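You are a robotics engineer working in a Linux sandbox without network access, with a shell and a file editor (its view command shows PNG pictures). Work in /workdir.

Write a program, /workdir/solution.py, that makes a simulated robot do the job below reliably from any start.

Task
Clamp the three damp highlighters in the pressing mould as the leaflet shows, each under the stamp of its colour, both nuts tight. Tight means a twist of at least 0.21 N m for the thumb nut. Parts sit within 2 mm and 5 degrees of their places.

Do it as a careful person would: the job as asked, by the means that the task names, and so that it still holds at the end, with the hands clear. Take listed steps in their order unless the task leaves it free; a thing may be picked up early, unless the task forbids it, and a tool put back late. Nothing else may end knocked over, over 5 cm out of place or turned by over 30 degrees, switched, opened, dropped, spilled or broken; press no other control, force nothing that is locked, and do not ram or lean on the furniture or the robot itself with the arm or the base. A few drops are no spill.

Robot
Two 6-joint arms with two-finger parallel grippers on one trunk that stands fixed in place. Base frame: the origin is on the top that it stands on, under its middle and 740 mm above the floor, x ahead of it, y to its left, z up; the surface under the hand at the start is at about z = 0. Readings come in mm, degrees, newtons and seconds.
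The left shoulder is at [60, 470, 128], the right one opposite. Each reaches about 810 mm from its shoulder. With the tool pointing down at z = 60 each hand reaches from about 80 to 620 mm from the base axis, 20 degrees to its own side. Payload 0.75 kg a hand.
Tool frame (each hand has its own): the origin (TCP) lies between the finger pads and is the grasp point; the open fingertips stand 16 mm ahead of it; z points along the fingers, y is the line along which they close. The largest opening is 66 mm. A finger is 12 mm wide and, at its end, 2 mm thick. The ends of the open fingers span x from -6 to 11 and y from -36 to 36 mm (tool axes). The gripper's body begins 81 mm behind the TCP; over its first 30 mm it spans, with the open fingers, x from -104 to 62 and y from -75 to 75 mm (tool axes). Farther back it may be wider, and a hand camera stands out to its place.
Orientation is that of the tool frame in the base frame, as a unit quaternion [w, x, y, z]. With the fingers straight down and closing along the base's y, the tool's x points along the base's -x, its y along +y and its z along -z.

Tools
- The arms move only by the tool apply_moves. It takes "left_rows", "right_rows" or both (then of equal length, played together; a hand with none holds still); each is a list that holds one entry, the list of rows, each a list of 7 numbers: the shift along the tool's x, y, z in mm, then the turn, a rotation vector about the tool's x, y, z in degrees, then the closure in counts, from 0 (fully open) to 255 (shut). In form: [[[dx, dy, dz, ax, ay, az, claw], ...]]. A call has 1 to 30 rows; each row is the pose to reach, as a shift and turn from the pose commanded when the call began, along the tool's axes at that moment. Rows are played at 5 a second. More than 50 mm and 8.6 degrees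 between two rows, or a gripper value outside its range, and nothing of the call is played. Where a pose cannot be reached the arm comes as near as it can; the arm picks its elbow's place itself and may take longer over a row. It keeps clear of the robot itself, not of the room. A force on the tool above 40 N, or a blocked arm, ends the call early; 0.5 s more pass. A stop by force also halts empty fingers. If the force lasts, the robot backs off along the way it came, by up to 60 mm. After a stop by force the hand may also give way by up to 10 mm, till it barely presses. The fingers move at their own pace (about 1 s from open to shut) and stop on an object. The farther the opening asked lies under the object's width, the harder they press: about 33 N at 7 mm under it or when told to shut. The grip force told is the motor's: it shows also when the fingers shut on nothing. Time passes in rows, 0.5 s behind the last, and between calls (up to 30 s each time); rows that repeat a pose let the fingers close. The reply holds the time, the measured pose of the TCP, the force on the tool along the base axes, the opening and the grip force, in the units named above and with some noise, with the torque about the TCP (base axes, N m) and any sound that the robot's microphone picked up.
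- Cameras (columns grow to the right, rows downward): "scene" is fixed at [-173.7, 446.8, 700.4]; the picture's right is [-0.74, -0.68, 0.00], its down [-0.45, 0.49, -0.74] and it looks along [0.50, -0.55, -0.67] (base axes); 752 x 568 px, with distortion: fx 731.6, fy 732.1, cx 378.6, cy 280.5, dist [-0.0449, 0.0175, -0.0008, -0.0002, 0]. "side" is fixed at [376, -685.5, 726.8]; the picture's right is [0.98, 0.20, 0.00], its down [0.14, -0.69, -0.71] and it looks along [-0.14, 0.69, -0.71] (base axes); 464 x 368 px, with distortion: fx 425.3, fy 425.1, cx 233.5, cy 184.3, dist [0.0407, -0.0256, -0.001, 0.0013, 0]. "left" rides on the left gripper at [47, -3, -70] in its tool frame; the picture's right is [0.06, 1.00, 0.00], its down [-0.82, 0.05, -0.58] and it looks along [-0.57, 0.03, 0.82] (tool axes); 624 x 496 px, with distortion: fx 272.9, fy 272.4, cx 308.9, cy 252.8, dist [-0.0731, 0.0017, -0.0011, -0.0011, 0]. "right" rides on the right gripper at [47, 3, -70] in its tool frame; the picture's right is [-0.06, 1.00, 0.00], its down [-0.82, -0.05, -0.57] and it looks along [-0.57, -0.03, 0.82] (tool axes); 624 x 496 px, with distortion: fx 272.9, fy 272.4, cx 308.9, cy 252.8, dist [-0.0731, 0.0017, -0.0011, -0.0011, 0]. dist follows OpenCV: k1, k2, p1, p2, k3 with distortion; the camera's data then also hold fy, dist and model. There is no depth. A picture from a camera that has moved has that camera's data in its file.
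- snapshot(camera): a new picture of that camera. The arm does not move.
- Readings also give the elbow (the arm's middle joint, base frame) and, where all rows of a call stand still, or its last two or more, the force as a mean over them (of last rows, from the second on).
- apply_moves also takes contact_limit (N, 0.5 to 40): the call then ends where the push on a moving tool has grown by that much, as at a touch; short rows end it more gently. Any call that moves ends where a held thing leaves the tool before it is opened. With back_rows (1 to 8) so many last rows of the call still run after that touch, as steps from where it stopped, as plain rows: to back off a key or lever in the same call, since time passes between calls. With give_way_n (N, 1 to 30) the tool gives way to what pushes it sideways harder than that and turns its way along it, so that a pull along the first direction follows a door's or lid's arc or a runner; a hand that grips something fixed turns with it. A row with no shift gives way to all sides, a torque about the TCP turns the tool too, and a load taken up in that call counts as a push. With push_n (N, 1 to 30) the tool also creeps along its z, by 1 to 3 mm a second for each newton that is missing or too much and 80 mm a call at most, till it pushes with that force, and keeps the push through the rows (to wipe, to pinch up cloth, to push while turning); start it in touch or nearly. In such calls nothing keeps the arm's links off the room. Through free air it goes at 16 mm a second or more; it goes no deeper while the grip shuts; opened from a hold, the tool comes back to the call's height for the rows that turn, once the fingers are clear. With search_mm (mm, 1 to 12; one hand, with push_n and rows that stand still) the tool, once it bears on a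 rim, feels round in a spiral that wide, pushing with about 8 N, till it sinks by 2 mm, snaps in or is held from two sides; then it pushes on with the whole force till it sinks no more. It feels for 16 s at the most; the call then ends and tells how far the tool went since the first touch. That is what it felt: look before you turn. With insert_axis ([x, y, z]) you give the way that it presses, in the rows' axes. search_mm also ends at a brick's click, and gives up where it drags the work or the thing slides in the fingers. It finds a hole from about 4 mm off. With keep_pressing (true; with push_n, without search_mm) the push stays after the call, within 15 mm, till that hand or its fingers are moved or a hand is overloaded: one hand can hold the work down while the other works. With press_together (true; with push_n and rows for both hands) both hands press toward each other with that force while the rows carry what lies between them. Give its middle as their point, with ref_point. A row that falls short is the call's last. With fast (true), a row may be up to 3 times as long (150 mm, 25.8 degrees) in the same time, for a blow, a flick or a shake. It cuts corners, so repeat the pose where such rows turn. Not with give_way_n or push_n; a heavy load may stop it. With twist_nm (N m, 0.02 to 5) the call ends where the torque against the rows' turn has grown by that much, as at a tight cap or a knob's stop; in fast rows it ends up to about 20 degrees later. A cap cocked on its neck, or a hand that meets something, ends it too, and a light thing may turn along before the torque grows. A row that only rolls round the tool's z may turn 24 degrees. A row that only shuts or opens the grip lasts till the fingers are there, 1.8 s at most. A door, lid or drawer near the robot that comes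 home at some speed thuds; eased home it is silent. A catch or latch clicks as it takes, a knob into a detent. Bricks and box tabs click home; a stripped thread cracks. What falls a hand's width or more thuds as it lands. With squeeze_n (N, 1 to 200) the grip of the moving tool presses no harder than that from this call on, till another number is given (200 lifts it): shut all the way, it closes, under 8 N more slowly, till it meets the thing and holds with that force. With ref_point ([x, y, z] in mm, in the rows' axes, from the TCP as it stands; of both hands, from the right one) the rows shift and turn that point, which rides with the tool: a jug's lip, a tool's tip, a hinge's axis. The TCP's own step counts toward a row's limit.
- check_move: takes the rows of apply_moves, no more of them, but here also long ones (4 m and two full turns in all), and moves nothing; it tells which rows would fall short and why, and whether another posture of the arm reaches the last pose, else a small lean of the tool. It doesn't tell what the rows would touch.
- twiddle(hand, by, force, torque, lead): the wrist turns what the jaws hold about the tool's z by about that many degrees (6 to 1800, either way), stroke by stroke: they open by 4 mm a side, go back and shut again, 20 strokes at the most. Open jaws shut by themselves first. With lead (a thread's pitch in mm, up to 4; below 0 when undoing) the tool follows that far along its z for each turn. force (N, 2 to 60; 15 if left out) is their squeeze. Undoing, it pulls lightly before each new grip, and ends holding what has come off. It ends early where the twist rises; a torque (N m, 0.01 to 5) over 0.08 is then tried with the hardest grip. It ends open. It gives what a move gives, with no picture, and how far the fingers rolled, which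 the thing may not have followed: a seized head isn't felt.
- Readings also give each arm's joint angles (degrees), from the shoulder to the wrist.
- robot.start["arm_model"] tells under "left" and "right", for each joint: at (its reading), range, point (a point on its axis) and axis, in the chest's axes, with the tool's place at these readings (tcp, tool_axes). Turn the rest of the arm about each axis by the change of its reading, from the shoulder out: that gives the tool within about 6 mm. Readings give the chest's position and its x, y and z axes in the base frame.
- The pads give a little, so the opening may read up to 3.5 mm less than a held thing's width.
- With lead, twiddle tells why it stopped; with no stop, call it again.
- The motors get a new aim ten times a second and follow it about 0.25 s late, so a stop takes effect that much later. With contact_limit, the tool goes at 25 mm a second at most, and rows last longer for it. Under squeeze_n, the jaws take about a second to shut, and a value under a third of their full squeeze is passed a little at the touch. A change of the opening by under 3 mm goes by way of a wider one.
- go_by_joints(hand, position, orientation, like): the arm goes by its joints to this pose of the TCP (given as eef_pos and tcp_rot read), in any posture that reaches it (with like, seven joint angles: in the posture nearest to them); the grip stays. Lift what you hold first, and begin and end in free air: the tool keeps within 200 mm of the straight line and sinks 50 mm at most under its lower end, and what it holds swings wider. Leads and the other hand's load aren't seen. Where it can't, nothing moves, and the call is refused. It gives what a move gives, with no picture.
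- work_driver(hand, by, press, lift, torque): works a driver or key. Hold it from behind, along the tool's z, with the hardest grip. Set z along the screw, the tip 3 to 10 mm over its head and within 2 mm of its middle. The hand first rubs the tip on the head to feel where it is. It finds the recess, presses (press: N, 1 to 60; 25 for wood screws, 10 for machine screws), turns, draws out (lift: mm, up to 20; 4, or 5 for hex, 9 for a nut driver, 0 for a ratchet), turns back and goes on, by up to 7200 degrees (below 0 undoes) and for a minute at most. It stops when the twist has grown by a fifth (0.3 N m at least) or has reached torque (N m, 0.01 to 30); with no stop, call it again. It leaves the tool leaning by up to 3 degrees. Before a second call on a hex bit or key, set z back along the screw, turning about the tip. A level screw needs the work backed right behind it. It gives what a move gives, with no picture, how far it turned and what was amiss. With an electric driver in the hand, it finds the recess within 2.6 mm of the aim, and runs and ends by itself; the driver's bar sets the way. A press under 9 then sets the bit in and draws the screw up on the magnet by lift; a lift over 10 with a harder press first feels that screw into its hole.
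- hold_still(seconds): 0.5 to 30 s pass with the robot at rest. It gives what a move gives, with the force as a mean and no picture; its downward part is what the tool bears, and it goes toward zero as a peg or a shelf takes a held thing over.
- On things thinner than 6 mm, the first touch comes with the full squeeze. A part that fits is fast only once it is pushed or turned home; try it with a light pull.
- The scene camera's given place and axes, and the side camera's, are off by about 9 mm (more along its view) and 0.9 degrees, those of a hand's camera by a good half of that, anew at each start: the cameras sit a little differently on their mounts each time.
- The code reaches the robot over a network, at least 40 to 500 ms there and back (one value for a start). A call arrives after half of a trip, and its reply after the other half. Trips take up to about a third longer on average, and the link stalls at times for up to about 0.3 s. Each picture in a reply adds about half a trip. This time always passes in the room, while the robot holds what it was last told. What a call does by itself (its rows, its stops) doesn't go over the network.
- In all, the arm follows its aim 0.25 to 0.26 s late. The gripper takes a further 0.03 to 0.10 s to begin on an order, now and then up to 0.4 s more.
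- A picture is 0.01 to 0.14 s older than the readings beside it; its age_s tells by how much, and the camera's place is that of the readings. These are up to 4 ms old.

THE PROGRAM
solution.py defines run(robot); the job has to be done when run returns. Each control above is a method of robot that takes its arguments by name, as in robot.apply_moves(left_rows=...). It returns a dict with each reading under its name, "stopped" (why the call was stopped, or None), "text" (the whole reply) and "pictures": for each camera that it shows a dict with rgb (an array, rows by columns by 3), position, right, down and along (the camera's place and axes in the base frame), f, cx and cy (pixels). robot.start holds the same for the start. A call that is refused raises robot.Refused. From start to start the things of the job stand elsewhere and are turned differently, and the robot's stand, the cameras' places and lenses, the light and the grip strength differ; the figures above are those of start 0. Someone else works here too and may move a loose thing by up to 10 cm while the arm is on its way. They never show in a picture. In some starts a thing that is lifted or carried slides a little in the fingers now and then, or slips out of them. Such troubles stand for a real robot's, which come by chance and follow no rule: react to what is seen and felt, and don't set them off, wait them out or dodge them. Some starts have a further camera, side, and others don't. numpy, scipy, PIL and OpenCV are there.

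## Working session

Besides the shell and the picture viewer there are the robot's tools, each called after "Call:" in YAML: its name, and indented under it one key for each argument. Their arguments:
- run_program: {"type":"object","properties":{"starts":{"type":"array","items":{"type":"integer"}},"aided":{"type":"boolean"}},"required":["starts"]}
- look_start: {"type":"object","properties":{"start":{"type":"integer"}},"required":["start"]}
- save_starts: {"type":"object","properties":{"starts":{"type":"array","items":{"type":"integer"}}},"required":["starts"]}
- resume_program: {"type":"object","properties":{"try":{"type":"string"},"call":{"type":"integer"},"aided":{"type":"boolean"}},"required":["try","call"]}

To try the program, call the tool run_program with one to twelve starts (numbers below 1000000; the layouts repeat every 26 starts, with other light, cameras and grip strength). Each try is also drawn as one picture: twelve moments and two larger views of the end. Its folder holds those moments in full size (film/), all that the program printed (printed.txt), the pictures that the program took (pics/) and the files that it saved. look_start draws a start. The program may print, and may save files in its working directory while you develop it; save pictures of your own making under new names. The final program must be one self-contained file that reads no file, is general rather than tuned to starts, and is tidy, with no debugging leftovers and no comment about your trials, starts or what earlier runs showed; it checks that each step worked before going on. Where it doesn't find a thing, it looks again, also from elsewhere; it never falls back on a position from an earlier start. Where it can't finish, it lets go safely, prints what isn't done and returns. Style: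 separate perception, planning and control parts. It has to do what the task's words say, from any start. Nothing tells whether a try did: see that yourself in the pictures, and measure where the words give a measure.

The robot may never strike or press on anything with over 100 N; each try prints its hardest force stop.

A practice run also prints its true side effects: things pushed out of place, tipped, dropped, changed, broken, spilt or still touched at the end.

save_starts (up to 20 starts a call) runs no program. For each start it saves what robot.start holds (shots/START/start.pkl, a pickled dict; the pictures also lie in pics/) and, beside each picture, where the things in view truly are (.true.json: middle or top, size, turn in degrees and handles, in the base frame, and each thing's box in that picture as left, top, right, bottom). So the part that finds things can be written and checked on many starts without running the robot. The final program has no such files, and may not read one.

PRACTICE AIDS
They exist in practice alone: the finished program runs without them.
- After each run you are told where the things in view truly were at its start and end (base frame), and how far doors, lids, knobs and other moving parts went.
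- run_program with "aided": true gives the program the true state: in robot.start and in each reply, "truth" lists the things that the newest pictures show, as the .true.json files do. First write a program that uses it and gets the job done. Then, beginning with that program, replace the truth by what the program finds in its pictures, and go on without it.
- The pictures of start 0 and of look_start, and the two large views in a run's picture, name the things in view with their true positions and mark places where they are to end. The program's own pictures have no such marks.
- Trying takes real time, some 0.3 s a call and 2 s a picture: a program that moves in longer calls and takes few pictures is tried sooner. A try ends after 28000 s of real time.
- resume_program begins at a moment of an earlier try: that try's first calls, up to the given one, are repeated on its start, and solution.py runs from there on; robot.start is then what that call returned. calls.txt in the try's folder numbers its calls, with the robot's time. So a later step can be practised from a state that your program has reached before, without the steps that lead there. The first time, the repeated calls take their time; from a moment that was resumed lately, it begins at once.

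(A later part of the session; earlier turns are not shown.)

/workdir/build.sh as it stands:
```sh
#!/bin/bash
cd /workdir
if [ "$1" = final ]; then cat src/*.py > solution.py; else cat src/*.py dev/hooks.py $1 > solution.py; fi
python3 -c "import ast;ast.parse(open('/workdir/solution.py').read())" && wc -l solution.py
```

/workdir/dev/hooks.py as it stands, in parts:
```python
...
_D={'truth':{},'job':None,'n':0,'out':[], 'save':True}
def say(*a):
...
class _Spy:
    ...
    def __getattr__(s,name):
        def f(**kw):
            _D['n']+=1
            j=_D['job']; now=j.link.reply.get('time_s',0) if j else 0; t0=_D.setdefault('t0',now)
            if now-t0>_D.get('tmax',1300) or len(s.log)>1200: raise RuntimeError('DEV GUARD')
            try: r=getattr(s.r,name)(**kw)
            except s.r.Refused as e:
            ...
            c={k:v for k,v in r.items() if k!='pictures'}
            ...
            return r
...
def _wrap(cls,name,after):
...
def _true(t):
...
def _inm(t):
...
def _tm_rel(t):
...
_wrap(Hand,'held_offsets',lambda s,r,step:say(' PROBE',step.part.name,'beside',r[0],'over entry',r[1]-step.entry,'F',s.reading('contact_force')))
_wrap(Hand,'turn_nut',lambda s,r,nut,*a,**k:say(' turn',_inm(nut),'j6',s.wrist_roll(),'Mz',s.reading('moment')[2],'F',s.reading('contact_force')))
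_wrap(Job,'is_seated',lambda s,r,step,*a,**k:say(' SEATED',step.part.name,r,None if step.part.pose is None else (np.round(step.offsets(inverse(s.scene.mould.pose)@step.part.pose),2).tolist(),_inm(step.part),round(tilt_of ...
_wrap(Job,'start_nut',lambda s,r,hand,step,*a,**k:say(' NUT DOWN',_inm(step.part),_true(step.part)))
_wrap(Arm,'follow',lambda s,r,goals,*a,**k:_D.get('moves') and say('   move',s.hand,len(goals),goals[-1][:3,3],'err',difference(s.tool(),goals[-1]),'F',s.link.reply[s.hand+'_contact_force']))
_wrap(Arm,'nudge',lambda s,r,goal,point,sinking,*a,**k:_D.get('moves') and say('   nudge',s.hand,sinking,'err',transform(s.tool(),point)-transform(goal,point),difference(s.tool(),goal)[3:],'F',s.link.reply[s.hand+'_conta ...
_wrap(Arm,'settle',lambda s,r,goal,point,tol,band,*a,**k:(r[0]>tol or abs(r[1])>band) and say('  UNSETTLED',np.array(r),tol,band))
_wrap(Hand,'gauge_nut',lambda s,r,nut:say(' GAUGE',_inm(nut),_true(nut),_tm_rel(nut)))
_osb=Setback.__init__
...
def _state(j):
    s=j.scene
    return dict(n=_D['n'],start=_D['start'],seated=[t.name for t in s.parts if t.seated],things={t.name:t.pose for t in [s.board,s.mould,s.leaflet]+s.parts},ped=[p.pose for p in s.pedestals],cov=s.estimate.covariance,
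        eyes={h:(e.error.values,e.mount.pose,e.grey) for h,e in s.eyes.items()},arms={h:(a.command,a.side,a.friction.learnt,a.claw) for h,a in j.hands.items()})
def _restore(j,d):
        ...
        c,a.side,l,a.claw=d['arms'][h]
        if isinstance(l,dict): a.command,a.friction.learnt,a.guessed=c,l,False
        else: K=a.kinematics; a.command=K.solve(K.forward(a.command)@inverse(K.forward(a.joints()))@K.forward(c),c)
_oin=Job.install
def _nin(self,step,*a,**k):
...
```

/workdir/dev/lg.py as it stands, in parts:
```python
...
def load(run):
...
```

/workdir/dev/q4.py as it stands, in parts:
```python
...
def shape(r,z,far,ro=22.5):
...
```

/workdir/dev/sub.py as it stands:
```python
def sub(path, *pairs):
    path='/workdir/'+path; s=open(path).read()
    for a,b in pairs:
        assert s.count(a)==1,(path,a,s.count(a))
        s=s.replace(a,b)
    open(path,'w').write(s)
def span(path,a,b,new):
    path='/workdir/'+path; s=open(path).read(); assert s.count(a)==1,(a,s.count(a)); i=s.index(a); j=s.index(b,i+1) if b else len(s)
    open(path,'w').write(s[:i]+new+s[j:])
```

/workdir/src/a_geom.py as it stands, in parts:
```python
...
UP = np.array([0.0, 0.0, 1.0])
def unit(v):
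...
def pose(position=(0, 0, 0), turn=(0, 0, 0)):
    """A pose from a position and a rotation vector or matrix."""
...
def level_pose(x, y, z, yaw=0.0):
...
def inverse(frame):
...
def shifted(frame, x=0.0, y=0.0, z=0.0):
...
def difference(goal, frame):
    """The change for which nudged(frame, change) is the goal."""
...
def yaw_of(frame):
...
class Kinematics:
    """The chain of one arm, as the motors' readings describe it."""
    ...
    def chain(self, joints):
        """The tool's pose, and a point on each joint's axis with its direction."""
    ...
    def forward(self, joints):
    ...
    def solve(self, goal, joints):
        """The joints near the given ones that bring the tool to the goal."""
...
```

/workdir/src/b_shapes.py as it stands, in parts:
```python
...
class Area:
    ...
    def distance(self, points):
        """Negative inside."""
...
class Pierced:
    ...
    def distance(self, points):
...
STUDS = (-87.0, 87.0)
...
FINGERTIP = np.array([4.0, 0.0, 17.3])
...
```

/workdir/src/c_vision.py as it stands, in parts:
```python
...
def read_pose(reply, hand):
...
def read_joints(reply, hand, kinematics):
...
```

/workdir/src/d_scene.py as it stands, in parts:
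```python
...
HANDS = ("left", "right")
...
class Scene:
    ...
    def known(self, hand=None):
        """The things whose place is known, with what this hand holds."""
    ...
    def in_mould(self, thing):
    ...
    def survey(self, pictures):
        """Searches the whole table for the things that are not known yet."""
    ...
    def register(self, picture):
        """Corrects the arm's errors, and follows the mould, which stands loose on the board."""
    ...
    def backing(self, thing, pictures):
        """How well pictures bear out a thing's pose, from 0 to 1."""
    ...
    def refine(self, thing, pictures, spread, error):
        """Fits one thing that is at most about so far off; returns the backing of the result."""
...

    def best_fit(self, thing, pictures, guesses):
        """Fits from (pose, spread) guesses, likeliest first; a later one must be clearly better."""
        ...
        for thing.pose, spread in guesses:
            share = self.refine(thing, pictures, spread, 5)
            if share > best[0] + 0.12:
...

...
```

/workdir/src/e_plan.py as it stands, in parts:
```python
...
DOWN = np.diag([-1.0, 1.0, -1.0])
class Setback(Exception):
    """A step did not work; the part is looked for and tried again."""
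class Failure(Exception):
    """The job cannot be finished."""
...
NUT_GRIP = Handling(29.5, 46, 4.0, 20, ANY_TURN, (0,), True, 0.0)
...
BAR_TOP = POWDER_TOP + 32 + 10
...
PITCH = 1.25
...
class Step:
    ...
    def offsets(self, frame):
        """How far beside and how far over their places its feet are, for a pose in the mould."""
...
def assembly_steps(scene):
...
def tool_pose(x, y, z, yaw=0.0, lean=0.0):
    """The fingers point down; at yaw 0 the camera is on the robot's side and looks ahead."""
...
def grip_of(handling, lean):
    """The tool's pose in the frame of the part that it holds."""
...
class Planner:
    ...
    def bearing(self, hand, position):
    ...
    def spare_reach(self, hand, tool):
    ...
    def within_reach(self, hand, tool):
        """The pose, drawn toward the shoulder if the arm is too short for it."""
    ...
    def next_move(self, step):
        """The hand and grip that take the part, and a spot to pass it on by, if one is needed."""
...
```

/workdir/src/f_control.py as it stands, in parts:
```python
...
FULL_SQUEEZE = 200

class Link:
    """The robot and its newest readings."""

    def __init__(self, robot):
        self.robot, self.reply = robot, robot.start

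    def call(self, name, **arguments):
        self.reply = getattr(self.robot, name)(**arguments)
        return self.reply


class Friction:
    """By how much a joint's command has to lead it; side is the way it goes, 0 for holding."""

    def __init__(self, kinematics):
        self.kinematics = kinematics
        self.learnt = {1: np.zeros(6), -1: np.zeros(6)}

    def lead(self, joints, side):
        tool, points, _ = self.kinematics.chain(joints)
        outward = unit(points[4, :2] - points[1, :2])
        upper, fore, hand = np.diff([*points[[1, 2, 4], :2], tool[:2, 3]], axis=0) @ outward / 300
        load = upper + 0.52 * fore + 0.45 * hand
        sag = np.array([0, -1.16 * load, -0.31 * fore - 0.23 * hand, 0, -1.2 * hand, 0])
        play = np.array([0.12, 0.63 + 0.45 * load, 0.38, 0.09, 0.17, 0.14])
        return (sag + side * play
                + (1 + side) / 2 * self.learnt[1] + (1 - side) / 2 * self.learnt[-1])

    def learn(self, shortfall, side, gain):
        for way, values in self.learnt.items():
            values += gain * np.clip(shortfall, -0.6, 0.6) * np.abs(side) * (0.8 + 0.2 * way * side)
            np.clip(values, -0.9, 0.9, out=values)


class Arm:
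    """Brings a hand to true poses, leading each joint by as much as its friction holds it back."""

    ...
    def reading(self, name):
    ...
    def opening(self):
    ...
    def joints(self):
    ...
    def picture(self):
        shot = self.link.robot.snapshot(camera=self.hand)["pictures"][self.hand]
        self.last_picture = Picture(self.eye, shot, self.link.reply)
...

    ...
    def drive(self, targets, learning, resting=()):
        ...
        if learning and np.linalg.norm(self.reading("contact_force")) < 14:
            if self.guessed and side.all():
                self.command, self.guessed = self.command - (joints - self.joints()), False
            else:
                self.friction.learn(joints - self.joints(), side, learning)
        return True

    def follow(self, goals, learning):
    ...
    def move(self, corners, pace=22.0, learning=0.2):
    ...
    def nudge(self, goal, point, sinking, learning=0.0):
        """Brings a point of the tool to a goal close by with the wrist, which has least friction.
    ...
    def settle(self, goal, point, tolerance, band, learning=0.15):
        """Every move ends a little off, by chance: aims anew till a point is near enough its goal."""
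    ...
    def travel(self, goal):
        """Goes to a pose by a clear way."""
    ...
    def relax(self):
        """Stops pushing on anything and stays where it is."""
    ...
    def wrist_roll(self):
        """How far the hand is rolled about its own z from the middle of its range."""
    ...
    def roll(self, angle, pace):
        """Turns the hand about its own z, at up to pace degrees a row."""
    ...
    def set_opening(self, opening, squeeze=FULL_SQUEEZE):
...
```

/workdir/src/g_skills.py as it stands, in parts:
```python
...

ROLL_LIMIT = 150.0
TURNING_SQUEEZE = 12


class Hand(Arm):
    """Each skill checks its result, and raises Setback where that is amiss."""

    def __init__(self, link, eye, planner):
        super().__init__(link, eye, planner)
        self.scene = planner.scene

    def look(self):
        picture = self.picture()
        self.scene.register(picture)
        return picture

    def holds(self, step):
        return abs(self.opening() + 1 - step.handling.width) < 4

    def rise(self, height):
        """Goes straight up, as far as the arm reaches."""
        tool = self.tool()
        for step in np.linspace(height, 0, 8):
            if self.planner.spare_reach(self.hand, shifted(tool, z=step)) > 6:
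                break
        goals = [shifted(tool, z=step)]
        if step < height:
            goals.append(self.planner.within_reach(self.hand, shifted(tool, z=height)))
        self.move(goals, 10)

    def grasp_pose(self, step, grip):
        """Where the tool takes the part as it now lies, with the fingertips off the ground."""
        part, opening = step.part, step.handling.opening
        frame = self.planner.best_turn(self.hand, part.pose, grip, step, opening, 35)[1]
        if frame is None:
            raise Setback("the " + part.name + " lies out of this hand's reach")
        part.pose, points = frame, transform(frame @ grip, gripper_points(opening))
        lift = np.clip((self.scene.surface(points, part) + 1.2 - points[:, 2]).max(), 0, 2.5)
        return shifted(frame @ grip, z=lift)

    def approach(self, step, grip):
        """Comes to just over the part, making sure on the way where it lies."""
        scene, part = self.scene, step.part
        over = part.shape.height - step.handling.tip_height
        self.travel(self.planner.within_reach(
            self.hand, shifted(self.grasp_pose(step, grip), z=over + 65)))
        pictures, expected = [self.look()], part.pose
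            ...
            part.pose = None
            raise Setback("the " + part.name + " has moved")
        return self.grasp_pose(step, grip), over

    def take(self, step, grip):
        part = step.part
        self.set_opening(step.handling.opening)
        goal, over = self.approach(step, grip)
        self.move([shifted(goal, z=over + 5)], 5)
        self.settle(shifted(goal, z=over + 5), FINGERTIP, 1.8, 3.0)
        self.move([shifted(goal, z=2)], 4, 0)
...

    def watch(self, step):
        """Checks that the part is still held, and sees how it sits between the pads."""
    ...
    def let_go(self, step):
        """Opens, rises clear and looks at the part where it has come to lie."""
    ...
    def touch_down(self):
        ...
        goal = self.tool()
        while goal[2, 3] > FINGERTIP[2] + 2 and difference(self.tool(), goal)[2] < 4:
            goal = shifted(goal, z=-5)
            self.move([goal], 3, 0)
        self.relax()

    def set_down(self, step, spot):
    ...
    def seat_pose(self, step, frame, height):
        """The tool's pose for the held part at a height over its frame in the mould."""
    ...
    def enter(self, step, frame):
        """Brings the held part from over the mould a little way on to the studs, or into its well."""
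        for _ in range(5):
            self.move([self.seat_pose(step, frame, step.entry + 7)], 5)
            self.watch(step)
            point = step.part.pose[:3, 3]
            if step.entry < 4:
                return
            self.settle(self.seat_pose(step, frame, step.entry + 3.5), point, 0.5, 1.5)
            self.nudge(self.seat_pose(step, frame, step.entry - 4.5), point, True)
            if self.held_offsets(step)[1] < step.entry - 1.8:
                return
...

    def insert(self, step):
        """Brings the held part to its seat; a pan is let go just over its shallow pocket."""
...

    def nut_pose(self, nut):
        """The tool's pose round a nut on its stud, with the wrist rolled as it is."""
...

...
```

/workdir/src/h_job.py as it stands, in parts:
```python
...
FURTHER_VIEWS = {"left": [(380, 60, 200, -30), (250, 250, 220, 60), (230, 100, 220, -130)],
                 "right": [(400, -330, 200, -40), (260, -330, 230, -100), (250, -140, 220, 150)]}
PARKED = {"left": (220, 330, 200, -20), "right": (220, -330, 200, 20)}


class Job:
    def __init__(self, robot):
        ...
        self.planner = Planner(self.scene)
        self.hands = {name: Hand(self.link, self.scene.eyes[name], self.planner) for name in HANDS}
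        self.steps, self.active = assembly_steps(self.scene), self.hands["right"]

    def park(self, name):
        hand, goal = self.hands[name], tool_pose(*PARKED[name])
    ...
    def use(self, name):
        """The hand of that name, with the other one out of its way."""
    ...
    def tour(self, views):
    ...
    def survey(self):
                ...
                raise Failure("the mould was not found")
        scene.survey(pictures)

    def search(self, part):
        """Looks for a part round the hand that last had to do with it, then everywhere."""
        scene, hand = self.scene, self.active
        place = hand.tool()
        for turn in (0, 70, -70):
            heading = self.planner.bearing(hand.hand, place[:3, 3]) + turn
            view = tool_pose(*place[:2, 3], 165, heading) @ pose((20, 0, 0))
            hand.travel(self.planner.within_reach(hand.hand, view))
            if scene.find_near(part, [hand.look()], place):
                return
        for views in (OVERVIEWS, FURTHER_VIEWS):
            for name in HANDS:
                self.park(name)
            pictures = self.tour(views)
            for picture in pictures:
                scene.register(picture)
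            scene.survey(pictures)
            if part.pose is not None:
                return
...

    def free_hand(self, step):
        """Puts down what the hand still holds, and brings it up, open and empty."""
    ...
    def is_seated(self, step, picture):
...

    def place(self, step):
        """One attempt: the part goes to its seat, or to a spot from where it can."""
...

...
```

```bash
cd /workdir; cat dev/plot.py; cat > dev/q5.py <<'E'
exec(open('/workdir/dev/lib.py').read())
np.set_printoptions(precision=2)
st,log=pickle.load(open(f'runs/015_start5/log.pkl','rb')); log=log[:464]+pickle.load(open(f'runs/017_start5/log.pkl','rb'))[1]
h='right'; K=Kinematics(st,h); F=Friction(K); q=K.solve(read_pose(st,h),read_joints(st,h,K)); c=q+0.8*F.lead(q,np.zeros(6)); C=K.forward(c)
for i,(n,kw,r) in enumerate(log):
    if n=='apply_moves' and h+'_rows' in kw:
        row=kw[h+'_rows'][0][-1]; C=C@pose(row[:3],row[3:6]); q0=q; q=K.solve(read_pose(r,h),read_joints(r,h,K)); c=K.solve(C,q)
        if 455<i+1<535 and not 478<i+1<500: print(i+1,len(kw[h+'_rows'][0]),'dq',q-q0,'cmd-read-sag',c-q-F.lead(q,np.zeros(6)),r[h+'_moment'][2])
E
python3 dev/q5.py | sed -E 's/ +/ /g'
```

```text
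import cv2,numpy as np
def plot(series,title='',W=560,H=230,x=None):
    im=np.full((H,W,3),255,np.uint8); A=np.concatenate([np.asarray(s,float) for s in series]); lo,hi=np.nanmin(A),np.nanmax(A); hi=max(hi,lo+1e-6)
    st=10**np.floor(np.log10((hi-lo)/2)); st*=2 if (hi-lo)/st>10 else 1
    Y=lambda v:int(H-12-(v-lo)/(hi-lo)*(H-30))
    for v in np.arange(np.ceil(lo/st)*st,hi,st): cv2.line(im,(36,Y(v)),(W,Y(v)),(220,220,220)); cv2.putText(im,f'{v:.3g}' if abs(v)>1e-9 else '0',(0,Y(v)+4),0,.35,(0,0,0))
    for s,c in zip(series,[(255,0,0),(0,0,255),(0,150,0),(200,0,200)]):
        xs=np.arange(len(s)) if x is None else np.asarray(x,float); P=[(int(40+(u-xs.min())/(np.ptp(xs)+1e-9)*(W-48)),Y(v)) for u,v in zip(xs,s)]
        for p,q in zip(P,P[1:]): cv2.line(im,p,q,c,1,cv2.LINE_AA)
        for p in P: cv2.circle(im,p,2,c,-1)
    cv2.putText(im,title,(44,12),0,.45,(0,0,0)); return im
456 13 dq [ 0.02 -0.01 -0.1 -0.08 0.37 -299.1 ] cmd-read-sag [-0.05 -0.16 0.08 0.07 -0.13 -0.77] 0.01
457 2 dq [-0.24 -0. 0.48 0.33 -0.65 -0.69] cmd-read-sag [ 0.01 0.95 0.19 -0.03 0.04 0.47] 0.0
458 2 dq [-0.02 0.03 0.03 0.18 -0.38 0.29] cmd-read-sag [ 0.02 -0.24 0. 0.1 0.03 0.31] 0.02
459 1 dq [ 0.02 0. -0.02 0. 0.03 0.27] cmd-read-sag [ 0. -0.25 0.03 0.1 -0. 0.05] 0.01
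460 12 dq [ 0.1 -0.01 0.11 -0.06 -0.08 238.27] cmd-read-sag [-0.1 -0.23 -0.1 0.23 0.13 0.67] 0.01
461 1 dq [-0.05 0.02 -0.04 0.12 0.05 0.27] cmd-read-sag [ 0.05 -0.23 0.06 -0.09 0.13 -0.12] 0.01
462 1 dq [ 0.04 0.01 -0.02 0. 0.01 0.04] cmd-read-sag [ 0.01 -0.24 0.08 -0.09 0.12 -0.15] 0.0
464 6 dq [ 0.03 -2.17 -4.78 0.06 6.96 0.18] cmd-read-sag [-0.05 -1.15 -0.38 -0.05 0.24 0.02] 0.02
465 1 dq [-0.06 -0.2 -0.32 -0.08 0.38 -0.06] cmd-read-sag [ 0.01 -0.95 -0.06 0.03 -0.13 0.08] 0.01
466 17 dq [ 0.26 0.97 0.95 -0.52 -1.38 -86.56] cmd-read-sag [-0.05 0.8 0.67 0.12 -0.32 -0.25] -0.04
468 7 dq [-0.13 1.01 3.72 0.09 -4.95 -0.07] cmd-read-sag [-0.17 1.04 0.26 0.26 -0.05 -0.17] -0.02
469 5 dq [ -0.1 0.4 -0.02 0.18 -0.02 -101.79] cmd-read-sag [-0.07 0.63 0.29 0.04 -0.1 -0.82] -0.02
470 2 dq [ 0.01 0.17 0.14 -0.15 -0.6 -0.04] cmd-read-sag [ 0.14 0.8 0.49 -0.03 -0.13 0.4 ] 0.0
471 2 dq [ 0.02 -0.06 0.12 0.31 -0.19 0.29] cmd-read-sag [-0.05 -0.15 -0.06 -0. 0.1 0.04] 0.03
472 2 dq [-0.11 0.01 -0.03 -0. 0.02 -0.12] cmd-read-sag [ 0.09 -0.21 0.1 -0.28 0.3 -0.15] -0.01
473 1 dq [ 0.03 0.08 -0.14 -0.31 0.19 -0.12] cmd-read-sag [ 0.06 -0.29 0.24 0.03 0.11 -0.02] -0.02
474 3 dq [ 0.04 -0. 0.01 -0.1 -0.01 1.83] cmd-read-sag [ 0.02 -0.29 0.23 0.13 0.12 0.15] 0.05
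475 3 dq [-0.02 0.03 -0.05 0.03 0.09 3.75] cmd-read-sag [ 0.04 -0.32 0.27 0.1 0.03 0.4 ] 0.03
476 3 dq [ 0.03 0.03 -0.04 -0.05 0.14 8.03] cmd-read-sag [ 0.01 -0.34 0.31 0.14 -0.1 0.37] 0.04
477 3 dq [ 0.01 -0.12 0.15 -0.08 -0.05 12.41] cmd-read-sag [ 0. -0.22 0.16 0.22 -0.03 -0.04] 0.01
478 3 dq [-0.03 0.01 -0.02 0.13 0.12 11.72] cmd-read-sag [ 0.03 -0.23 0.17 0.1 -0.15 0.24] 0.07
500 3 dq [-0.03 0.04 -0.06 0.02 0.09 3.88] cmd-read-sag [-0.14 -0.33 0.16 -0.05 0.37 1.21] 0.26
501 3 dq [-0.01 0.03 -0.05 0.02 0.06 2.78] cmd-read-sag [-0.13 -0.36 0.21 -0.07 0.31 1.42] 0.26
502 3 dq [-0.04 -0.09 0.11 0.07 -0.13 2.99] cmd-read-sag [-0.09 -0.28 0.1 -0.15 0.44 1.43] 0.26
503 3 dq [-0.22 0.04 -0.07 0.44 0.1 1.38] cmd-read-sag [ 0.13 -0.32 0.17 -0.59 0.33 3.05] 0.25
504 1 dq [-0.24 -0.01 0.02 0.54 -0. -0.82] cmd-read-sag [ 0.21 -0.19 0.05 -0.49 0.05 0.89] -0.15
505 1 dq [-0.17 0.02 -0.04 -0. 0.02 -0.68] cmd-read-sag [ 0.38 -0.21 0.09 -0.48 0.03 1.57] 0.0
507 10 dq [ -0.22 0.07 -0.18 0.08 0.26 -232.23] cmd-read-sag [ 0.61 -0.27 0.26 -0.61 -0.16 1.41] -0.02
508 2 dq [ 0.66 -0.13 0.15 -0.6 -0.14 0.08] cmd-read-sag [ 0.6 -0.06 -0.07 -0.75 0.23 1.73] -0.02
509 2 dq [-0.37 -0.03 0.01 0.96 0.14 -0.32] cmd-read-sag [ 0.43 -0.17 0.04 -0.47 -0.06 1.31] 0.03
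510 2 dq [-0.16 0.08 -0.16 0.36 0.2 -0.12] cmd-read-sag [ 0.23 -0.27 0.21 -0.11 -0.43 0.91] 0.03
511 2 dq [-0.35 0.03 0.07 0.72 -0.2 -0.67] cmd-read-sag [ 0.41 0.96 -0.01 -0.49 -0.1 1.38] 0.0
512 2 dq [-0.27 0.03 -0.03 0.36 0.01 -0.38] cmd-read-sag [ 0.33 -0.21 0.08 -0.16 -0.16 1.25] 0.01
513 2 dq [-0.26 0.03 -0.08 0.72 0.08 -0.55] cmd-read-sag [ 0.33 -0.21 0.13 -0.3 -0.2 1.44] 0.0
514 2 dq [-0.13 -0.01 -0. 0.37 -0.08 -0.25] cmd-read-sag [ 0.19 -0.17 0.05 -0.11 0.02 1.33] 0.0
515 2 dq [-0.17 0.52 -0.13 0.44 0.44 -0.25] cmd-read-sag [ 0.23 0.49 0.18 -0.27 -0.05 1.38] 0.04
516 2 dq [-0.43 -0.15 -0.15 0.6 0.13 -0.61] cmd-read-sag [ 0.49 -1.45 0.18 -0.53 -0.38 1.69] 0.01
517 2 dq [-0.41 0.01 -0.06 0.96 0.03 -0.71] cmd-read-sag [ 0.47 -0.25 0.11 -0.62 -0.22 1.7 ] -0.03
518 2 dq [-0.31 -0.03 -0.1 0.55 0.54 -0.46] cmd-read-sag [ 0.37 -0.21 0.14 -0.34 -0.23 1.48] -0.02
519 1 dq [ 0.04 -0.02 -0. -0.01 0.14 0.05] cmd-read-sag [ 0.33 -0.19 0.14 -0.33 -0.37 1.43] -0.02
520 3 dq [-0. 0.06 -0.09 0. 0.12 0.67] cmd-read-sag [ 0.33 -0.25 0.23 -0.33 -0.49 2.76] 0.28
525 3 dq [ 0.03 0.03 -0.05 -0.07 0.03 2.79] cmd-read-sag [ 0.3 -0.28 0.28 -0.26 -0.51 2.97] 0.3
526 3 dq [-0.01 -0.07 0.12 0.06 -0.16 3.27] cmd-read-sag [ 0.31 -0.2 0.16 -0.32 -0.34 2.69] 0.3
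527 3 dq [ 0.04 0.02 -0.04 -0.07 0.02 2.86] cmd-read-sag [ 0.27 -0.22 0.2 -0.25 -0.36 2.83] 0.25
528 3 dq [-0.06 0.06 -0.1 0.19 0.14 3.49] cmd-read-sag [ 0.33 -0.28 0.3 -0.44 -0.5 2.68] 0.23
529 3 dq [ 0.07 -0.02 0.01 -0.14 -0.05 4.68] cmd-read-sag [ 0.26 -0.26 0.28 -0.29 -0.45 2.66] 0.21
530 3 dq [-0.06 -0.01 0.03 0.14 -0.02 6.4 ] cmd-read-sag [ 0.32 -0.25 0.25 -0.43 -0.42 2.26] 0.1
531 1 dq [ 0.01 -0.07 0.11 -0.01 -0.15 -0.08] cmd-read-sag [ 0.05 -0.17 -0.07 -0.34 0.14 0.77] -0.18
532 1 dq [-0.28 0.03 -0.07 -0.01 0.07 -0.43] cmd-read-sag [ 0.33 -0.2 -0. -0.33 0.07 1.2 ] -0.01
534 1 dq [-0.22 -0.01 -0.23 0.19 0.48 19.1 ] cmd-read-sag [ 0.55 -0.18 0.22 -0.51 -0.4 2.45] 0.01
```

```bash
cd /workdir; python3 - <<'E'
import pickle,numpy as np
for S in (1,3,5,7):
    st,log=pickle.load(open(f'/workdir/runs/015_start{S}/log.pkl','rb')); out=[]
    for i,(n,kw,r) in enumerate(log):
        if n!='apply_moves': continue
        h='left' if 'left_rows' in kw else 'right'; row=kw[h+'_rows'][0][-1]
        if row[6]==255 and 27.5<r[h+'_gripper_width']<31:
            if 'squeeze_n' in kw: out.append(f"| {h[0]}{kw['squeeze_n']} {r[h+'_gripper_width']}")
            elif abs(row[5])>40 and row[0]==0: out.append(f"> {r[h+'_gripper_width']}")
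    print(S,' '.join(out))
E
```

```text
1 | r20 28.7 | l20 28.9 > 29.1 | l12 29.4 > 29.4 | l12 29.3 > 29.3 | l12 29.5 > 29.5 | l12 29.4 > 29.4 | l12 29.2 > 29.2 | l12 29.3 > 29.3 | l12 29.2 > 29.2 | l12 29.1 > 28.5 | r20 29.2 | r20 29.0 > 29.2 | r12 29.2 > 29.2 | r12 29.3 > 29.3 | r12 29.0 > 28.6 | r12 28.7
3 | r20 29.2 | l20 28.8 > 28.8 | l12 29.2 > 29.2 | l12 29.1 > 29.0 | l12 28.8 > 28.7 | l12 28.5 > 28.5 | l12 28.1 > 28.1 | l12 28.6 > 28.6 | l12 28.7 > 28.7 | r20 29.2 > 29.2 | r12 29.4 > 29.4 | r12 29.1 > 29.1 | r12 29.2 > 28.5 | r12 28.6 > 28.6 | r12 28.6 > 28.5 | r12 28.5 > 28.5
5 | l20 28.7 > 28.7 | l12 29.1 > 29.1 | l12 29.1 > 29.1 | l12 29.2 > 29.2 | l12 29.3 > 29.3 | l12 29.4 > 29.4 | l12 29.3 > 29.3 | l12 29.6 > 29.6 | r20 28.8 > 28.7 | r12 29.1 > 29.1 | r12 29.1 > 29.0 | r12 29.3 > 29.2 | r12 29.1 > 29.1 | r12 29.3 > 29.3 | r12 29.2 > 29.2
7 | r20 29.0 | l20 28.9 > 28.8 | l12 29.0 > 28.8 | l12 28.6 > 28.6 | l12 28.5 > 28.5 | l12 28.7 > 28.7 | l12 28.7 > 28.7 | l12 28.6 > 28.2 | l12 28.7 > 28.3 | r20 28.4 > 28.3 | r12 28.5 > 28.4 | r12 28.8 > 28.8 | r12 28.6 > 28.8 | r12 28.4 > 28.4 | r12 28.8 > 28.4 | r12 28.6 > 28.6
```

```bash
cd /workdir; python3 - <<'E'
import pickle,numpy as np
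st,log=pickle.load(open('/workdir/runs/017_start5/log.pkl','rb'))
for i,(n,kw,r) in enumerate(log):
    if n=='snapshot':
        T=[t for t in r['truth'] if 'nut' in t['name']]
        if i<5: print(T)
        print(i+465,[(t['centre'],[v for k,v in t.items() if 'turn' in k or 'yaw' in k]) for t in T])
E
```

```text
[{'name': 'thumb nut', 'centre': [295.0, -97.0, 80.0], 'size': [30.0, 30.0, 17.0], 'yaw': 22.0, 'tilt': 0, 'foot_top_z': [72.0, 89.0]}, {'name': 'thumb nut', 'centre': [295.0, 77.0, 80.0], 'size': [30.0, 30.0, 17.0], 'yaw': 176.0, 'tilt': 0, 'foot_top_z': [71.0, 88.0]}]
467 [([295.0, -97.0, 80.0], [22.0]), ([295.0, 77.0, 80.0], [176.0])]
506 [([295.0, -97.0, 79.0], [114.0]), ([295.0, 77.0, 80.0], [175.0])]
533 [([295.0, -97.0, 79.0], [107.0]), ([295.0, 77.0, 80.0], [175.0])]
556 [([295.0, -97.0, 79.0], [58.0]), ([295.0, 77.0, 80.0], [177.0])]
573 [([295.0, -97.0, 79.0], [56.0]), ([295.0, 77.0, 80.0], [177.0])]
596 [([295.0, -97.0, 79.0], [55.0]), ([295.0, 77.0, 80.0], [177.0])]
608 [([295.0, -97.0, 79.0], [55.0]), ([295.0, 77.0, 80.0], [177.0])]
614 [([295.0, -97.0, 79.0], [55.0]), ([295.0, 77.0, 80.0], [177.0])]
627 [([295.0, -97.0, 79.0], [55.0]), ([295.0, 77.0, 80.0], [176.0])]
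637 [([295.0, -97.0, 79.0], [55.0]), ([295.0, 77.0, 80.0], [176.0])]
648 [([295.0, -97.0, 79.0], [55.0]), ([295.0, 77.0, 80.0], [176.0])]
660 [([295.0, -97.0, 79.0], [55.0]), ([295.0, 77.0, 80.0], [175.0])]
```

```bash
cd /workdir; cp -r src /tmp/src_015; python3 - <<'E'
exec(open('dev/sub.py').read())
# ---- control
span('src/f_control.py','class Link:','class Arm:','''class Link:
    """The robot and its newest readings."""

    def __init__(self, robot):
        self.robot, self.reply = robot, robot.start

    def request(self, name, **arguments):
        try:
            return getattr(self.robot, name)(**arguments)
        except self.robot.Refused as refusal:
            raise Setback("the robot refused: " + str(refusal)) from refusal

    def call(self, name, **arguments):
        self.reply = self.request(name, **arguments)
        return self.reply


class Friction:
    """By how much a joint's command has to lead it; side is the way it goes, 0 for holding."""

    def __init__(self, kinematics):
        self.kinematics, self.extra_play = kinematics, np.zeros(6)

    def lead(self, joints, side):
        tool, points, _ = self.kinematics.chain(joints)
        outward = unit(points[4, :2] - points[1, :2])
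        upper, fore, hand = np.diff([*points[[1, 2, 4], :2], tool[:2, 3]], axis=0) @ outward / 300
        load = upper + 0.52 * fore + 0.45 * hand
        sag = np.array([0, -1.16 * load, -0.31 * fore - 0.23 * hand, 0, -1.2 * hand, 0])
        play = np.array([0.12, 0.63 + 0.45 * load, 0.38, 0.09, 0.17, 0.14])
        return sag + side * (play + self.extra_play)


''')
sub('src/f_control.py',
('self.link.robot.snapshot(camera=self.hand)["pictures"]','self.link.request("snapshot", camera=self.hand)["pictures"]'),
('''            if self.guessed and side.all():
                self.command, self.guessed = self.command - (joints - self.joints()), False
            else:
                self.friction.learn(joints - self.joints(), side, learning)
        return True
''','''            self.learn(joints - self.joints(), learning)
        return True

    def learn(self, shortfall, gain):
        """Corrects the belief about the command, and about the joints' play."""
        if self.guessed and self.side.all():
            self.command, self.guessed = self.command - shortfall, False
            return
        share, friction = gain * np.clip(shortfall, -0.6, 0.6), self.friction
        self.command = self.command - share * np.where(self.side == 0, 2.0, 0.8)
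        friction.extra_play = np.clip(friction.extra_play + 0.2 * share * self.side, -0.3, 0.3)
'''))
# ---- skills
sub('src/g_skills.py',
('''ROLL_LIMIT = 150.0
TURNING_SQUEEZE = 12
''','''AIMS = ((0, 0), (0, 0), (0.7, 0), (-0.7, 0), (0, 0.7), (0, -0.7))   # round where a hole is expected
'''),
('''        while goal[2, 3] > FINGERTIP[2] + 2 and difference(self.tool(), goal)[2] < 4:
            goal = shifted(goal, z=-5)
            self.move([goal], 3, 0)
''','''        for _ in range(int((goal[2, 3] - FINGERTIP[2]) / 5)):
            goal = shifted(goal, z=-5)
            if not self.move([goal], 3, 0) or difference(self.tool(), goal)[2] > 4:
                break
'''),
('''        for _ in range(5):
            self.move([self.seat_pose(step, frame, step.entry + 7)], 5)
            self.watch(step)
            point = step.part.pose[:3, 3]
            if step.entry < 4:
                return
            self.settle(self.seat_pose(step, frame, step.entry + 3.5), point, 0.5, 1.5)
            self.nudge(self.seat_pose(step, frame, step.entry - 4.5), point, True)
''','''        for aim in AIMS:
            aimed = shifted(frame, *aim)
            self.move([self.seat_pose(step, aimed, step.entry + 7)], 5)
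            self.watch(step)
            point = step.part.pose[:3, 3]
            if step.entry < 4:
                return
            self.settle(self.seat_pose(step, aimed, step.entry + 3.5), point, 0.5, 1.5)
            self.nudge(self.seat_pose(step, aimed, step.entry - 4.5), point, True)
'''))
span('src/g_skills.py','    def nut_pose(self, nut):',None,'''
ROLL_LIMIT = 150.0
NUT_FLATS = 28.3      # the opening with the pads on two flats; any less, and the nut is sliding out
NUT_OPENING = 38.5
LIGHT_SQUEEZE = 12
SNUG = 0.13           # N m
TIGHT = 0.31          # N m as read: the 0.21 asked for, the wrist's friction and a margin
TIGHT_ENOUGH = 0.27   # N m as read, where the pads slip before TIGHT is reached


class NutHand(Hand):
    """Turns the thumb nuts on their studs by rolling the wrist."""

    def nut_pose(self, nut):
        """The tool's pose round a nut, with the wrist rolled as it is."""
        heading = yaw_of(self.tool() @ pose(turn=DOWN))
        return level_pose(*nut.pose[:3, 3], heading) @ grip_of(NUT_GRIP, 0)

    def release_nut(self):
        if self.opening() < NUT_OPENING - 3:
            self.relax()
            self.set_opening(NUT_OPENING)

    def gauge_nut(self, nut):
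        """Lets go of a nut and sees how high its underside stands in the mould."""
        self.release_nut()
        pictures, expected = [self.look()], nut.pose
        guesses = [(shifted(expected, z=z), (0.3, 0.3, 2, 0.1, 0.1, 0.1)) for z in (0, 3, -3)]
        if self.scene.best_fit(nut, pictures, guesses, 3) < 0.5:
            nut.pose = expected
            raise Setback("the " + nut.name + " is not seen on its stud")
        x, _, height = self.scene.in_mould(nut)[:3, 3]
        nut.pose = self.scene.mould.pose @ pose((STUDS[int(x > 0)], 0, height))
        return height

    def come_to_nut(self, nut):
        heading = self.planner.bearing(self.hand, nut.pose[:3, 3])
        self.set_opening(NUT_OPENING)
        self.travel(level_pose(*nut.pose[:3, 3], heading) @ pose((0, 0, 30)) @ grip_of(NUT_GRIP, 0))
        self.gauge_nut(nut)
        self.settle(shifted(self.nut_pose(nut), z=22), FINGERTIP * UP, 2.0, 4.0)
        self.move([shifted(self.nut_pose(nut), z=2)], 6)

    def leave_nut(self):
        self.release_nut()
        self.rise(40)

    def regrip(self, nut, squeeze, roll=-ROLL_LIMIT):
        """Opens, rolls the wrist back and takes hold of the nut again."""
        self.release_nut()
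        self.roll(roll - self.wrist_roll(), 24)
        goal = self.nut_pose(nut)
        self.move([goal])
        beside, over = self.settle(goal, FINGERTIP * UP, 0.7, 1.3)
        if beside < 2.0 and abs(over) < 2.6:
            self.set_opening(0, squeeze)
        if abs(self.opening() - NUT_FLATS - 0.5) > 2:
            raise Setback("the " + nut.name + " was missed on its stud")

    def turn_nut(self, nut, angle):
        """Rolls the wrist as far as it can; returns how far it went."""
        start = self.wrist_roll()
        if not self.roll(min(angle, ROLL_LIMIT - start), 20):
            raise Setback("the hand was stopped at the " + nut.name)
        rolled = self.wrist_roll() - start
        nut.pose = shifted(nut.pose, z=-PITCH * rolled / 360)
        return rolled

    def twist(self):
        """The torque with which the nut resists."""
        return self.reading("moment")[2]

    def start_thread(self, nut):
        """Turns a nut that rests on its stud, bearing lightly on it."""
        self.nudge(shifted(self.tool(), z=-1.5), FINGERTIP, True)
        self.turn_nut(nut, 300)

    def run_down(self, nut, height):
        """Screws a nut down with long strokes till it is seen at this height, or meets the bar."""
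        before = np.inf
        for _ in range(5):
            gap = self.gauge_nut(nut) - height
            if gap < 0.6:
                return
            if gap > before - 0.5:
                self.regrip(nut, LIGHT_SQUEEZE)
                self.start_thread(nut)
                gap -= PITCH
            for angle in np.diff(np.minimum([0, 300, 600, 900], gap / PITCH * 360)):
                if angle > 30:
                    self.regrip(nut, LIGHT_SQUEEZE)
                    self.turn_nut(nut, angle)
                    if self.twist() > SNUG:
                        return
            before = gap
        raise Setback("the " + nut.name + " does not go down its thread")

    def stroke(self, nut, torque):
        """Turns in short steps toward a torque, till it is reached or the pads may be slipping.

        Returns how far the wrist rolled, and the highest torque that lasted for two steps."""
        angle, rolled, strained, twists, peak = 2.0, 0.0, 0.0, [0.0], 0.0
        for _ in range(40):
            rolled += self.turn_nut(nut, angle)
            twists.append(self.twist())
            peak = max(peak, np.mean(twists[-2:]))
            strained += angle * (max(twists) > 0.2)
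            if (peak >= torque or strained > 45 or self.opening() < NUT_FLATS - 0.6
                    or self.wrist_roll() > ROLL_LIMIT - 3):
                break
            angle = min(2 * angle, np.clip((torque + 0.15 * (torque <= SNUG) - twists[-1]) / 0.012, 3, 20))
        return rolled, peak

    def screw(self, nut, torque):
        """Turns a nut till it resists with this torque; returns how far the wrist rolled."""
        total, near_misses = 0.0, 0
        for _ in range(8):
            self.regrip(nut, FULL_SQUEEZE)
            rolled, peak = self.stroke(nut, torque)
            total, near_misses = total + rolled, near_misses + (peak >= TIGHT_ENOUGH)
            if peak >= torque or near_misses == 3:
                return total
            self.gauge_nut(nut)
        raise Setback("the " + nut.name + " does not get tight")

    def back_off(self, nut, angle):
        self.regrip(nut, FULL_SQUEEZE, angle / 2)
        self.turn_nut(nut, -angle)
''')
sub('src/d_scene.py',
('def best_fit(self, thing, pictures, guesses):','def best_fit(self, thing, pictures, guesses, error=5):'),
('share = self.refine(thing, pictures, spread, 5)','share = self.refine(thing, pictures, spread, error)'))
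# ---- job
sub('src/h_job.py',
('PARKED = {"left": (220, 330, 200, -20), "right": (220, -330, 200, 20)}\n','''PARKED = {"left": (220, 330, 200, -20), "right": (220, -330, 200, 20)}
CLEAR_OF_BAR = BAR_TOP + 2.2
TIME_LIMIT = 3600.0
'''),
('{name: Hand(self.link, self.scene.eyes[name], self.planner) for name in HANDS}','{name: NutHand(self.link, self.scene.eyes[name], self.planner) for name in HANDS}'),
('''        self.steps, self.active = assembly_steps(self.scene), self.hands["right"]
''','''        self.steps, self.active = assembly_steps(self.scene), self.hands["right"]
        self.current, self.tight = self.steps[0], False
'''),
('''        scene.survey(pictures)

    def search''','''        scene.survey(pictures)
        if len(scene.known()) < len(scene.parts) + 2:
            self.resurvey(FURTHER_VIEWS)

    def resurvey(self, views):
        for name in HANDS:
            self.park(name)
        pictures = self.tour(views)
        for picture in pictures:
            self.scene.register(picture)
        self.scene.survey(pictures)

    def search'''),
('''            for name in HANDS:
                self.park(name)
            pictures = self.tour(views)
            for picture in pictures:
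                scene.register(picture)
            scene.survey(pictures)
            if part.pose''','''            self.resurvey(views)
            if part.pose'''))
span('src/h_job.py','    def place(self, step):',None,'''    def nearest_hand(self, part):
        tool = tool_pose(*part.pose[:3, 3])
        return self.use(max(HANDS, key=lambda name: self.planner.spare_reach(name, tool)))

    def lies_in_seat(self, step):
        """Whether a part that was lost from view has got to its seat all the same."""
        part = step.part
        beside, over = step.offsets(self.scene.in_mould(part))
        if beside > 4 or over > 4:
            return False
        hand = self.nearest_hand(part)
        if step.handling is NUT_GRIP:
            part.pose, part.seated = self.scene.mould.pose @ shifted(step.seat, z=over), True
            hand.come_to_nut(part)
            return True
        view = tool_pose(*part.pose[:2, 3], 125, yaw_of(self.scene.mould.pose) + 90)
        hand.travel(self.planner.within_reach(hand.hand, view))
        return self.is_seated(step, hand.look())

    def place(self, step):
        """One attempt: the part goes to its seat, or to a spot from where it can."""
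        part = step.part
        if part.pose is None:
            self.search(part)
            part.seated = self.lies_in_seat(step)
            if part.seated or part.pose is None:
                return
        name, grip, spot = self.planner.next_move(step)
        hand = self.use(name)
        hand.take(step, grip)
        if spot is not None:
            hand.set_down(step, spot)
        elif step.handling is NUT_GRIP:
            hand.insert(step)
            part.pose, part.holder, hand.held = self.scene.mould.pose @ step.seat, None, None
            part.seated = True
            hand.start_thread(part)
        else:
            hand.insert(step)
            part.seated = self.is_seated(step, hand.let_go(step))

    def at_nut(self, nut):
        """The hand that has its fingers round a nut on its stud."""
        if distance(self.active.tool(), self.active.nut_pose(nut)) > 8:
            self.nearest_hand(nut).come_to_nut(nut)
        return self.active

    def check_time(self):
        if self.link.reply["time_s"] > TIME_LIMIT:
            raise Failure("the time is up")

    def install(self, step):
        part, self.current = step.part, step
        for _ in range(10):
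            self.check_time()
            try:
                if not part.seated:
                    self.place(step)
                if part.seated and step.handling is NUT_GRIP:
                    self.at_nut(part).run_down(part, CLEAR_OF_BAR)
                if part.seated:
                    return
            except Setback as setback:
                print(setback)
                self.free_hand(step)
                if part.seated and self.scene.backing(part, [self.active.look()]) < 0.3:
                    part.pose, part.seated = None, False
        raise Failure("the " + part.name + " could not be seated")

    def work_nut(self, nut, action):
        """Does something to a nut with the hand that reaches it, anew after a setback."""
        for _ in range(4):
            self.check_time()
            try:
                return action(self.at_nut(nut))
            except Setback as setback:
                print(setback)
                self.active.leave_nut()
        raise Failure("the " + nut.name + " could not be tightened")

    def tighten(self):
        """Tightens the nuts by turns, till one that was tight has stayed so.

        The bar rocks on an outer stamp, so the nut that meets it first goes down too far by a
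        sixth of the other's gap; it is turned back by that much, and the bar ends level."""
        first, second = self.scene.nuts
        gap = max(self.scene.in_mould(first)[2, 3] - BAR_TOP, 0)
        self.work_nut(second, lambda hand: hand.screw(second, SNUG))
        self.work_nut(second, lambda hand: hand.back_off(second, min(30 + 60 * gap / PITCH, 240)))
        for visit, nut in enumerate([first, second] * 4):
            self.active.leave_nut()
            rolled = self.work_nut(nut, lambda hand: hand.screw(nut, TIGHT if visit else SNUG))
            if visit > 2 and rolled < 35:
                break
        self.active.leave_nut()
        self.tight = True

    def work(self):
        self.survey()
        for step in self.steps:
            self.install(step)
            if step.part is self.scene.nuts[0]:
                self.active.leave_nut()
        self.tighten()

    def finish(self):
        """Leaves the hands empty and clear, and tells what is not done."""
        actions = [lambda name=name: self.park(name) for name in HANDS]
        if self.active.held or self.active.tool()[2, 3] < 110:
            actions.insert(0, lambda: self.free_hand(self.current))
        for action in actions:
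            try:
                action()
            except Setback as setback:
                print(setback)
        left = ["the " + part.name + " is not in its place"
                for part in self.scene.parts if not part.seated]
        left += [] if self.tight else ["the nuts are not tight"]
        print("Not done: " + "; ".join(left) if left else "Done: the mould is clamped.")


def run(robot):
    job = Job(robot)
    try:
        job.work()
    except (Failure, Setback) as trouble:
        print("Stopped:", trouble)
    finally:
        job.finish()
''')
sub('dev/hooks.py',
("_wrap(Hand,'turn_nut',lambda s,r,nut,*a,**k:say(' turn',_inm(nut),'j6',s.wrist_roll(),'Mz',s.reading('moment')[2],'F',s.reading('contact_force')))",
 "_wrap(NutHand,'turn_nut',lambda s,r,nut,angle:(_D.setdefault('tw',[]).append(f\"{r:.0f}:{s.twist():.2f}/{s.opening():.1f}\"),abs(angle)>25 and say(' turn',_D['tw'].pop(),_inm(nut),'F',s.reading('contact_force'))))\n"
 "_wrap(NutHand,'stroke',lambda s,r,nut,torque:say(' STROKE',nut.name,torque,'rolled',r[0],'peak',r[1],'grip',s.reading('grip_force'),'F',s.reading('contact_force'),' '.join(_D.pop('tw',[])[-14:])))"),
("_wrap(Job,'start_nut',lambda s,r,hand,step,*a,**k:say(' NUT DOWN',_inm(step.part),_true(step.part)))\n",""),
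("_wrap(Hand,'gauge_nut',lambda s,r,nut:say(' GAUGE',_inm(nut),_true(nut),_tm_rel(nut)))",
 "_wrap(NutHand,'gauge_nut',lambda s,r,nut:say(' GAUGE',_inm(nut),_true(nut),[(x.get('yaw'),x['foot_top_z'][0]) for x in _D['truth'] if ('nut' in x['name'] or 'bar' in x['name'] or 'mould base' in x['name']) and 'centre' in x]))"),
("a.friction.learnt,a.claw)","a.friction.extra_play,a.claw)"),
("""        if isinstance(l,dict): a.command,a.friction.learnt,a.guessed=c,l,False
        else: K=a.kinematics; a.command=K.solve(K.forward(a.command)@inverse(K.forward(a.joints()))@K.forward(c),c)
""","""        if isinstance(l,dict): a.command,a.friction.extra_play,a.guessed=c-(l[1]+l[-1])/2,(l[1]-l[-1])/2,False
        else: a.command,a.friction.extra_play,a.guessed=c,l,False
    j.active=j.hands[d.get('active','right')]
"""),
("return dict(n=_D['n'],","return dict(n=_D['n'],active=j.active.hand,"),
("_D.get('tmax',1300) or len(s.log)>1200","_D.get('tmax',1800) or len(s.log)>1600"))
E
./build.sh
```

```text
2137 solution.py
```

```bash
cd /workdir; python3 - <<'E'
exec(open('dev/sub.py').read())
span('src/g_skills.py','    def take(self, step, grip):','        self.settle(shifted(goal, z=over + 5)','''    def take(self, step, grip):
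        """Takes up the part that the hand has approached."""
        part, goal = step.part, self.grasp_pose(step, grip)
        over = part.shape.height - step.handling.tip_height
        self.move([shifted(goal, z=over + 5)], 5)
''')
sub('src/g_skills.py',
('''        over = part.shape.height - step.handling.tip_height
        self.travel(self.planner.within_reach(''','''        over = part.shape.height - step.handling.tip_height
        self.set_opening(step.handling.opening)
        self.travel(self.planner.within_reach('''),
('''            raise Setback("the " + part.name + " has moved")
        return self.grasp_pose(step, grip), over
''','''            raise Setback("the " + part.name + " has moved")
'''),
('np.clip((torque + 0.15 * (torque <= SNUG) - twists[-1]) / 0.012, 3, 20))','np.clip((TIGHT - twists[-1]) / 0.012, 3, 20))'))
span('src/g_skills.py','    def gauge_nut(self, nut):','    def come_to_nut','''    def gauge_nut(self, nut):
        """Lets go of a nut and sees how high its underside stands in the mould."""
        def on_stud(level):
            return self.scene.mould.pose @ pose((STUDS[int(x > 0)], 0, level))

        self.release_nut()
        x, _, expected = self.scene.in_mould(nut)[:3, 3]
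        pictures = [self.look()]
        guesses = [(on_stud(expected + z), (0.3, 0.3, 2, 0.1, 0.1, 0.1)) for z in (0, 3, -3)]
        seen = self.scene.best_fit(nut, pictures, guesses, 3) > 0.5
        height = self.scene.in_mould(nut)[2, 3] if seen else expected
        nut.pose = on_stud(height)
        if not seen:
            raise Setback("the " + nut.name + " is not seen on its stud")
        return height

''')
span('src/g_skills.py','    def back_off(self, nut, angle):',None,'''    def meet_bar(self, nut, back):
        """Screws a nut down till it bears on the bar, and back by an angle."""
        self.screw(nut, SNUG)
        self.regrip(nut, FULL_SQUEEZE, back / 2)
        self.turn_nut(nut, -back)
''')
span('src/h_job.py','    def nearest_hand(self, part):','    def finish(self):','''    def place(self, step):
        """One attempt: the part goes to its seat, or to a spot from where it can."""
        part, is_nut = step.part, step.handling is NUT_GRIP
        if part.pose is None:
            self.search(part)
        name, grip, spot = self.planner.next_move(step)
        hand = self.use(name)
        hand.approach(step, grip)
        beside, over = step.offsets(self.scene.in_mould(part))
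        if is_nut and beside < 6 and abs(over) < 9:
            hand.come_to_nut(part)
        elif not is_nut and beside < 3 and over < 3 and self.is_seated(step, hand.last_picture):
            return True
        elif part.pose is None:
            return False
        else:
            hand.take(step, grip)
            if spot is not None:
                hand.set_down(step, spot)
                return False
            hand.insert(step)
            if not is_nut:
                return self.is_seated(step, hand.let_go(step))
            part.pose, part.holder, hand.held = self.scene.mould.pose @ step.seat, None, None
            hand.start_thread(part)
        hand.run_down(part, CLEAR_OF_BAR)
        hand.leave_nut()
        return True

    def check_time(self):
        if self.link.reply["time_s"] > TIME_LIMIT:
            raise Failure("the time is up")

    def install(self, step):
        self.current = step
        for _ in range(10):
            self.check_time()
            try:
                step.part.seated = self.place(step)
            except Setback as setback:
                print(setback)
                self.free_hand(step)
            if step.part.seated:
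                return
        raise Failure("the " + step.part.name + " could not be seated")

    def visit(self, nut, skill, amount):
        """Uses a skill on a nut with the hand that reaches it best, anew after a setback."""
        tool = tool_pose(*nut.pose[:3, 3])
        name = max(HANDS, key=lambda hand: self.planner.spare_reach(hand, tool))
        for _ in range(4):
            self.check_time()
            try:
                self.use(name).come_to_nut(nut)
                return skill(self.active, nut, amount)
            except Setback as setback:
                print(setback)
            finally:
                self.active.leave_nut()
        raise Failure("the " + nut.name + " could not be tightened")

    def tighten(self):
        """Tightens the nuts by turns, till one that was tight has stayed so.

        The bar rocks on an outer stamp, so the nut that meets it first goes down too far by a
        sixth of the other's gap; it is turned back by that much, and the bar ends level."""
        first, second = self.scene.nuts
        gap = max(self.scene.in_mould(first)[2, 3] - BAR_TOP, 0)
        self.visit(second, NutHand.meet_bar, min(30 + 360 * gap / 6 / PITCH, 240))
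        self.visit(first, NutHand.screw, SNUG)
        for count, nut in enumerate([second, first] * 4):
            if self.visit(nut, NutHand.screw, TIGHT) < 35 and count > 1:
                break
        self.tight = True

    def work(self):
        self.survey()
        for step in self.steps:
            self.install(step)
        self.tighten()

''')
E
./build.sh
```

```text
2119 solution.py
```

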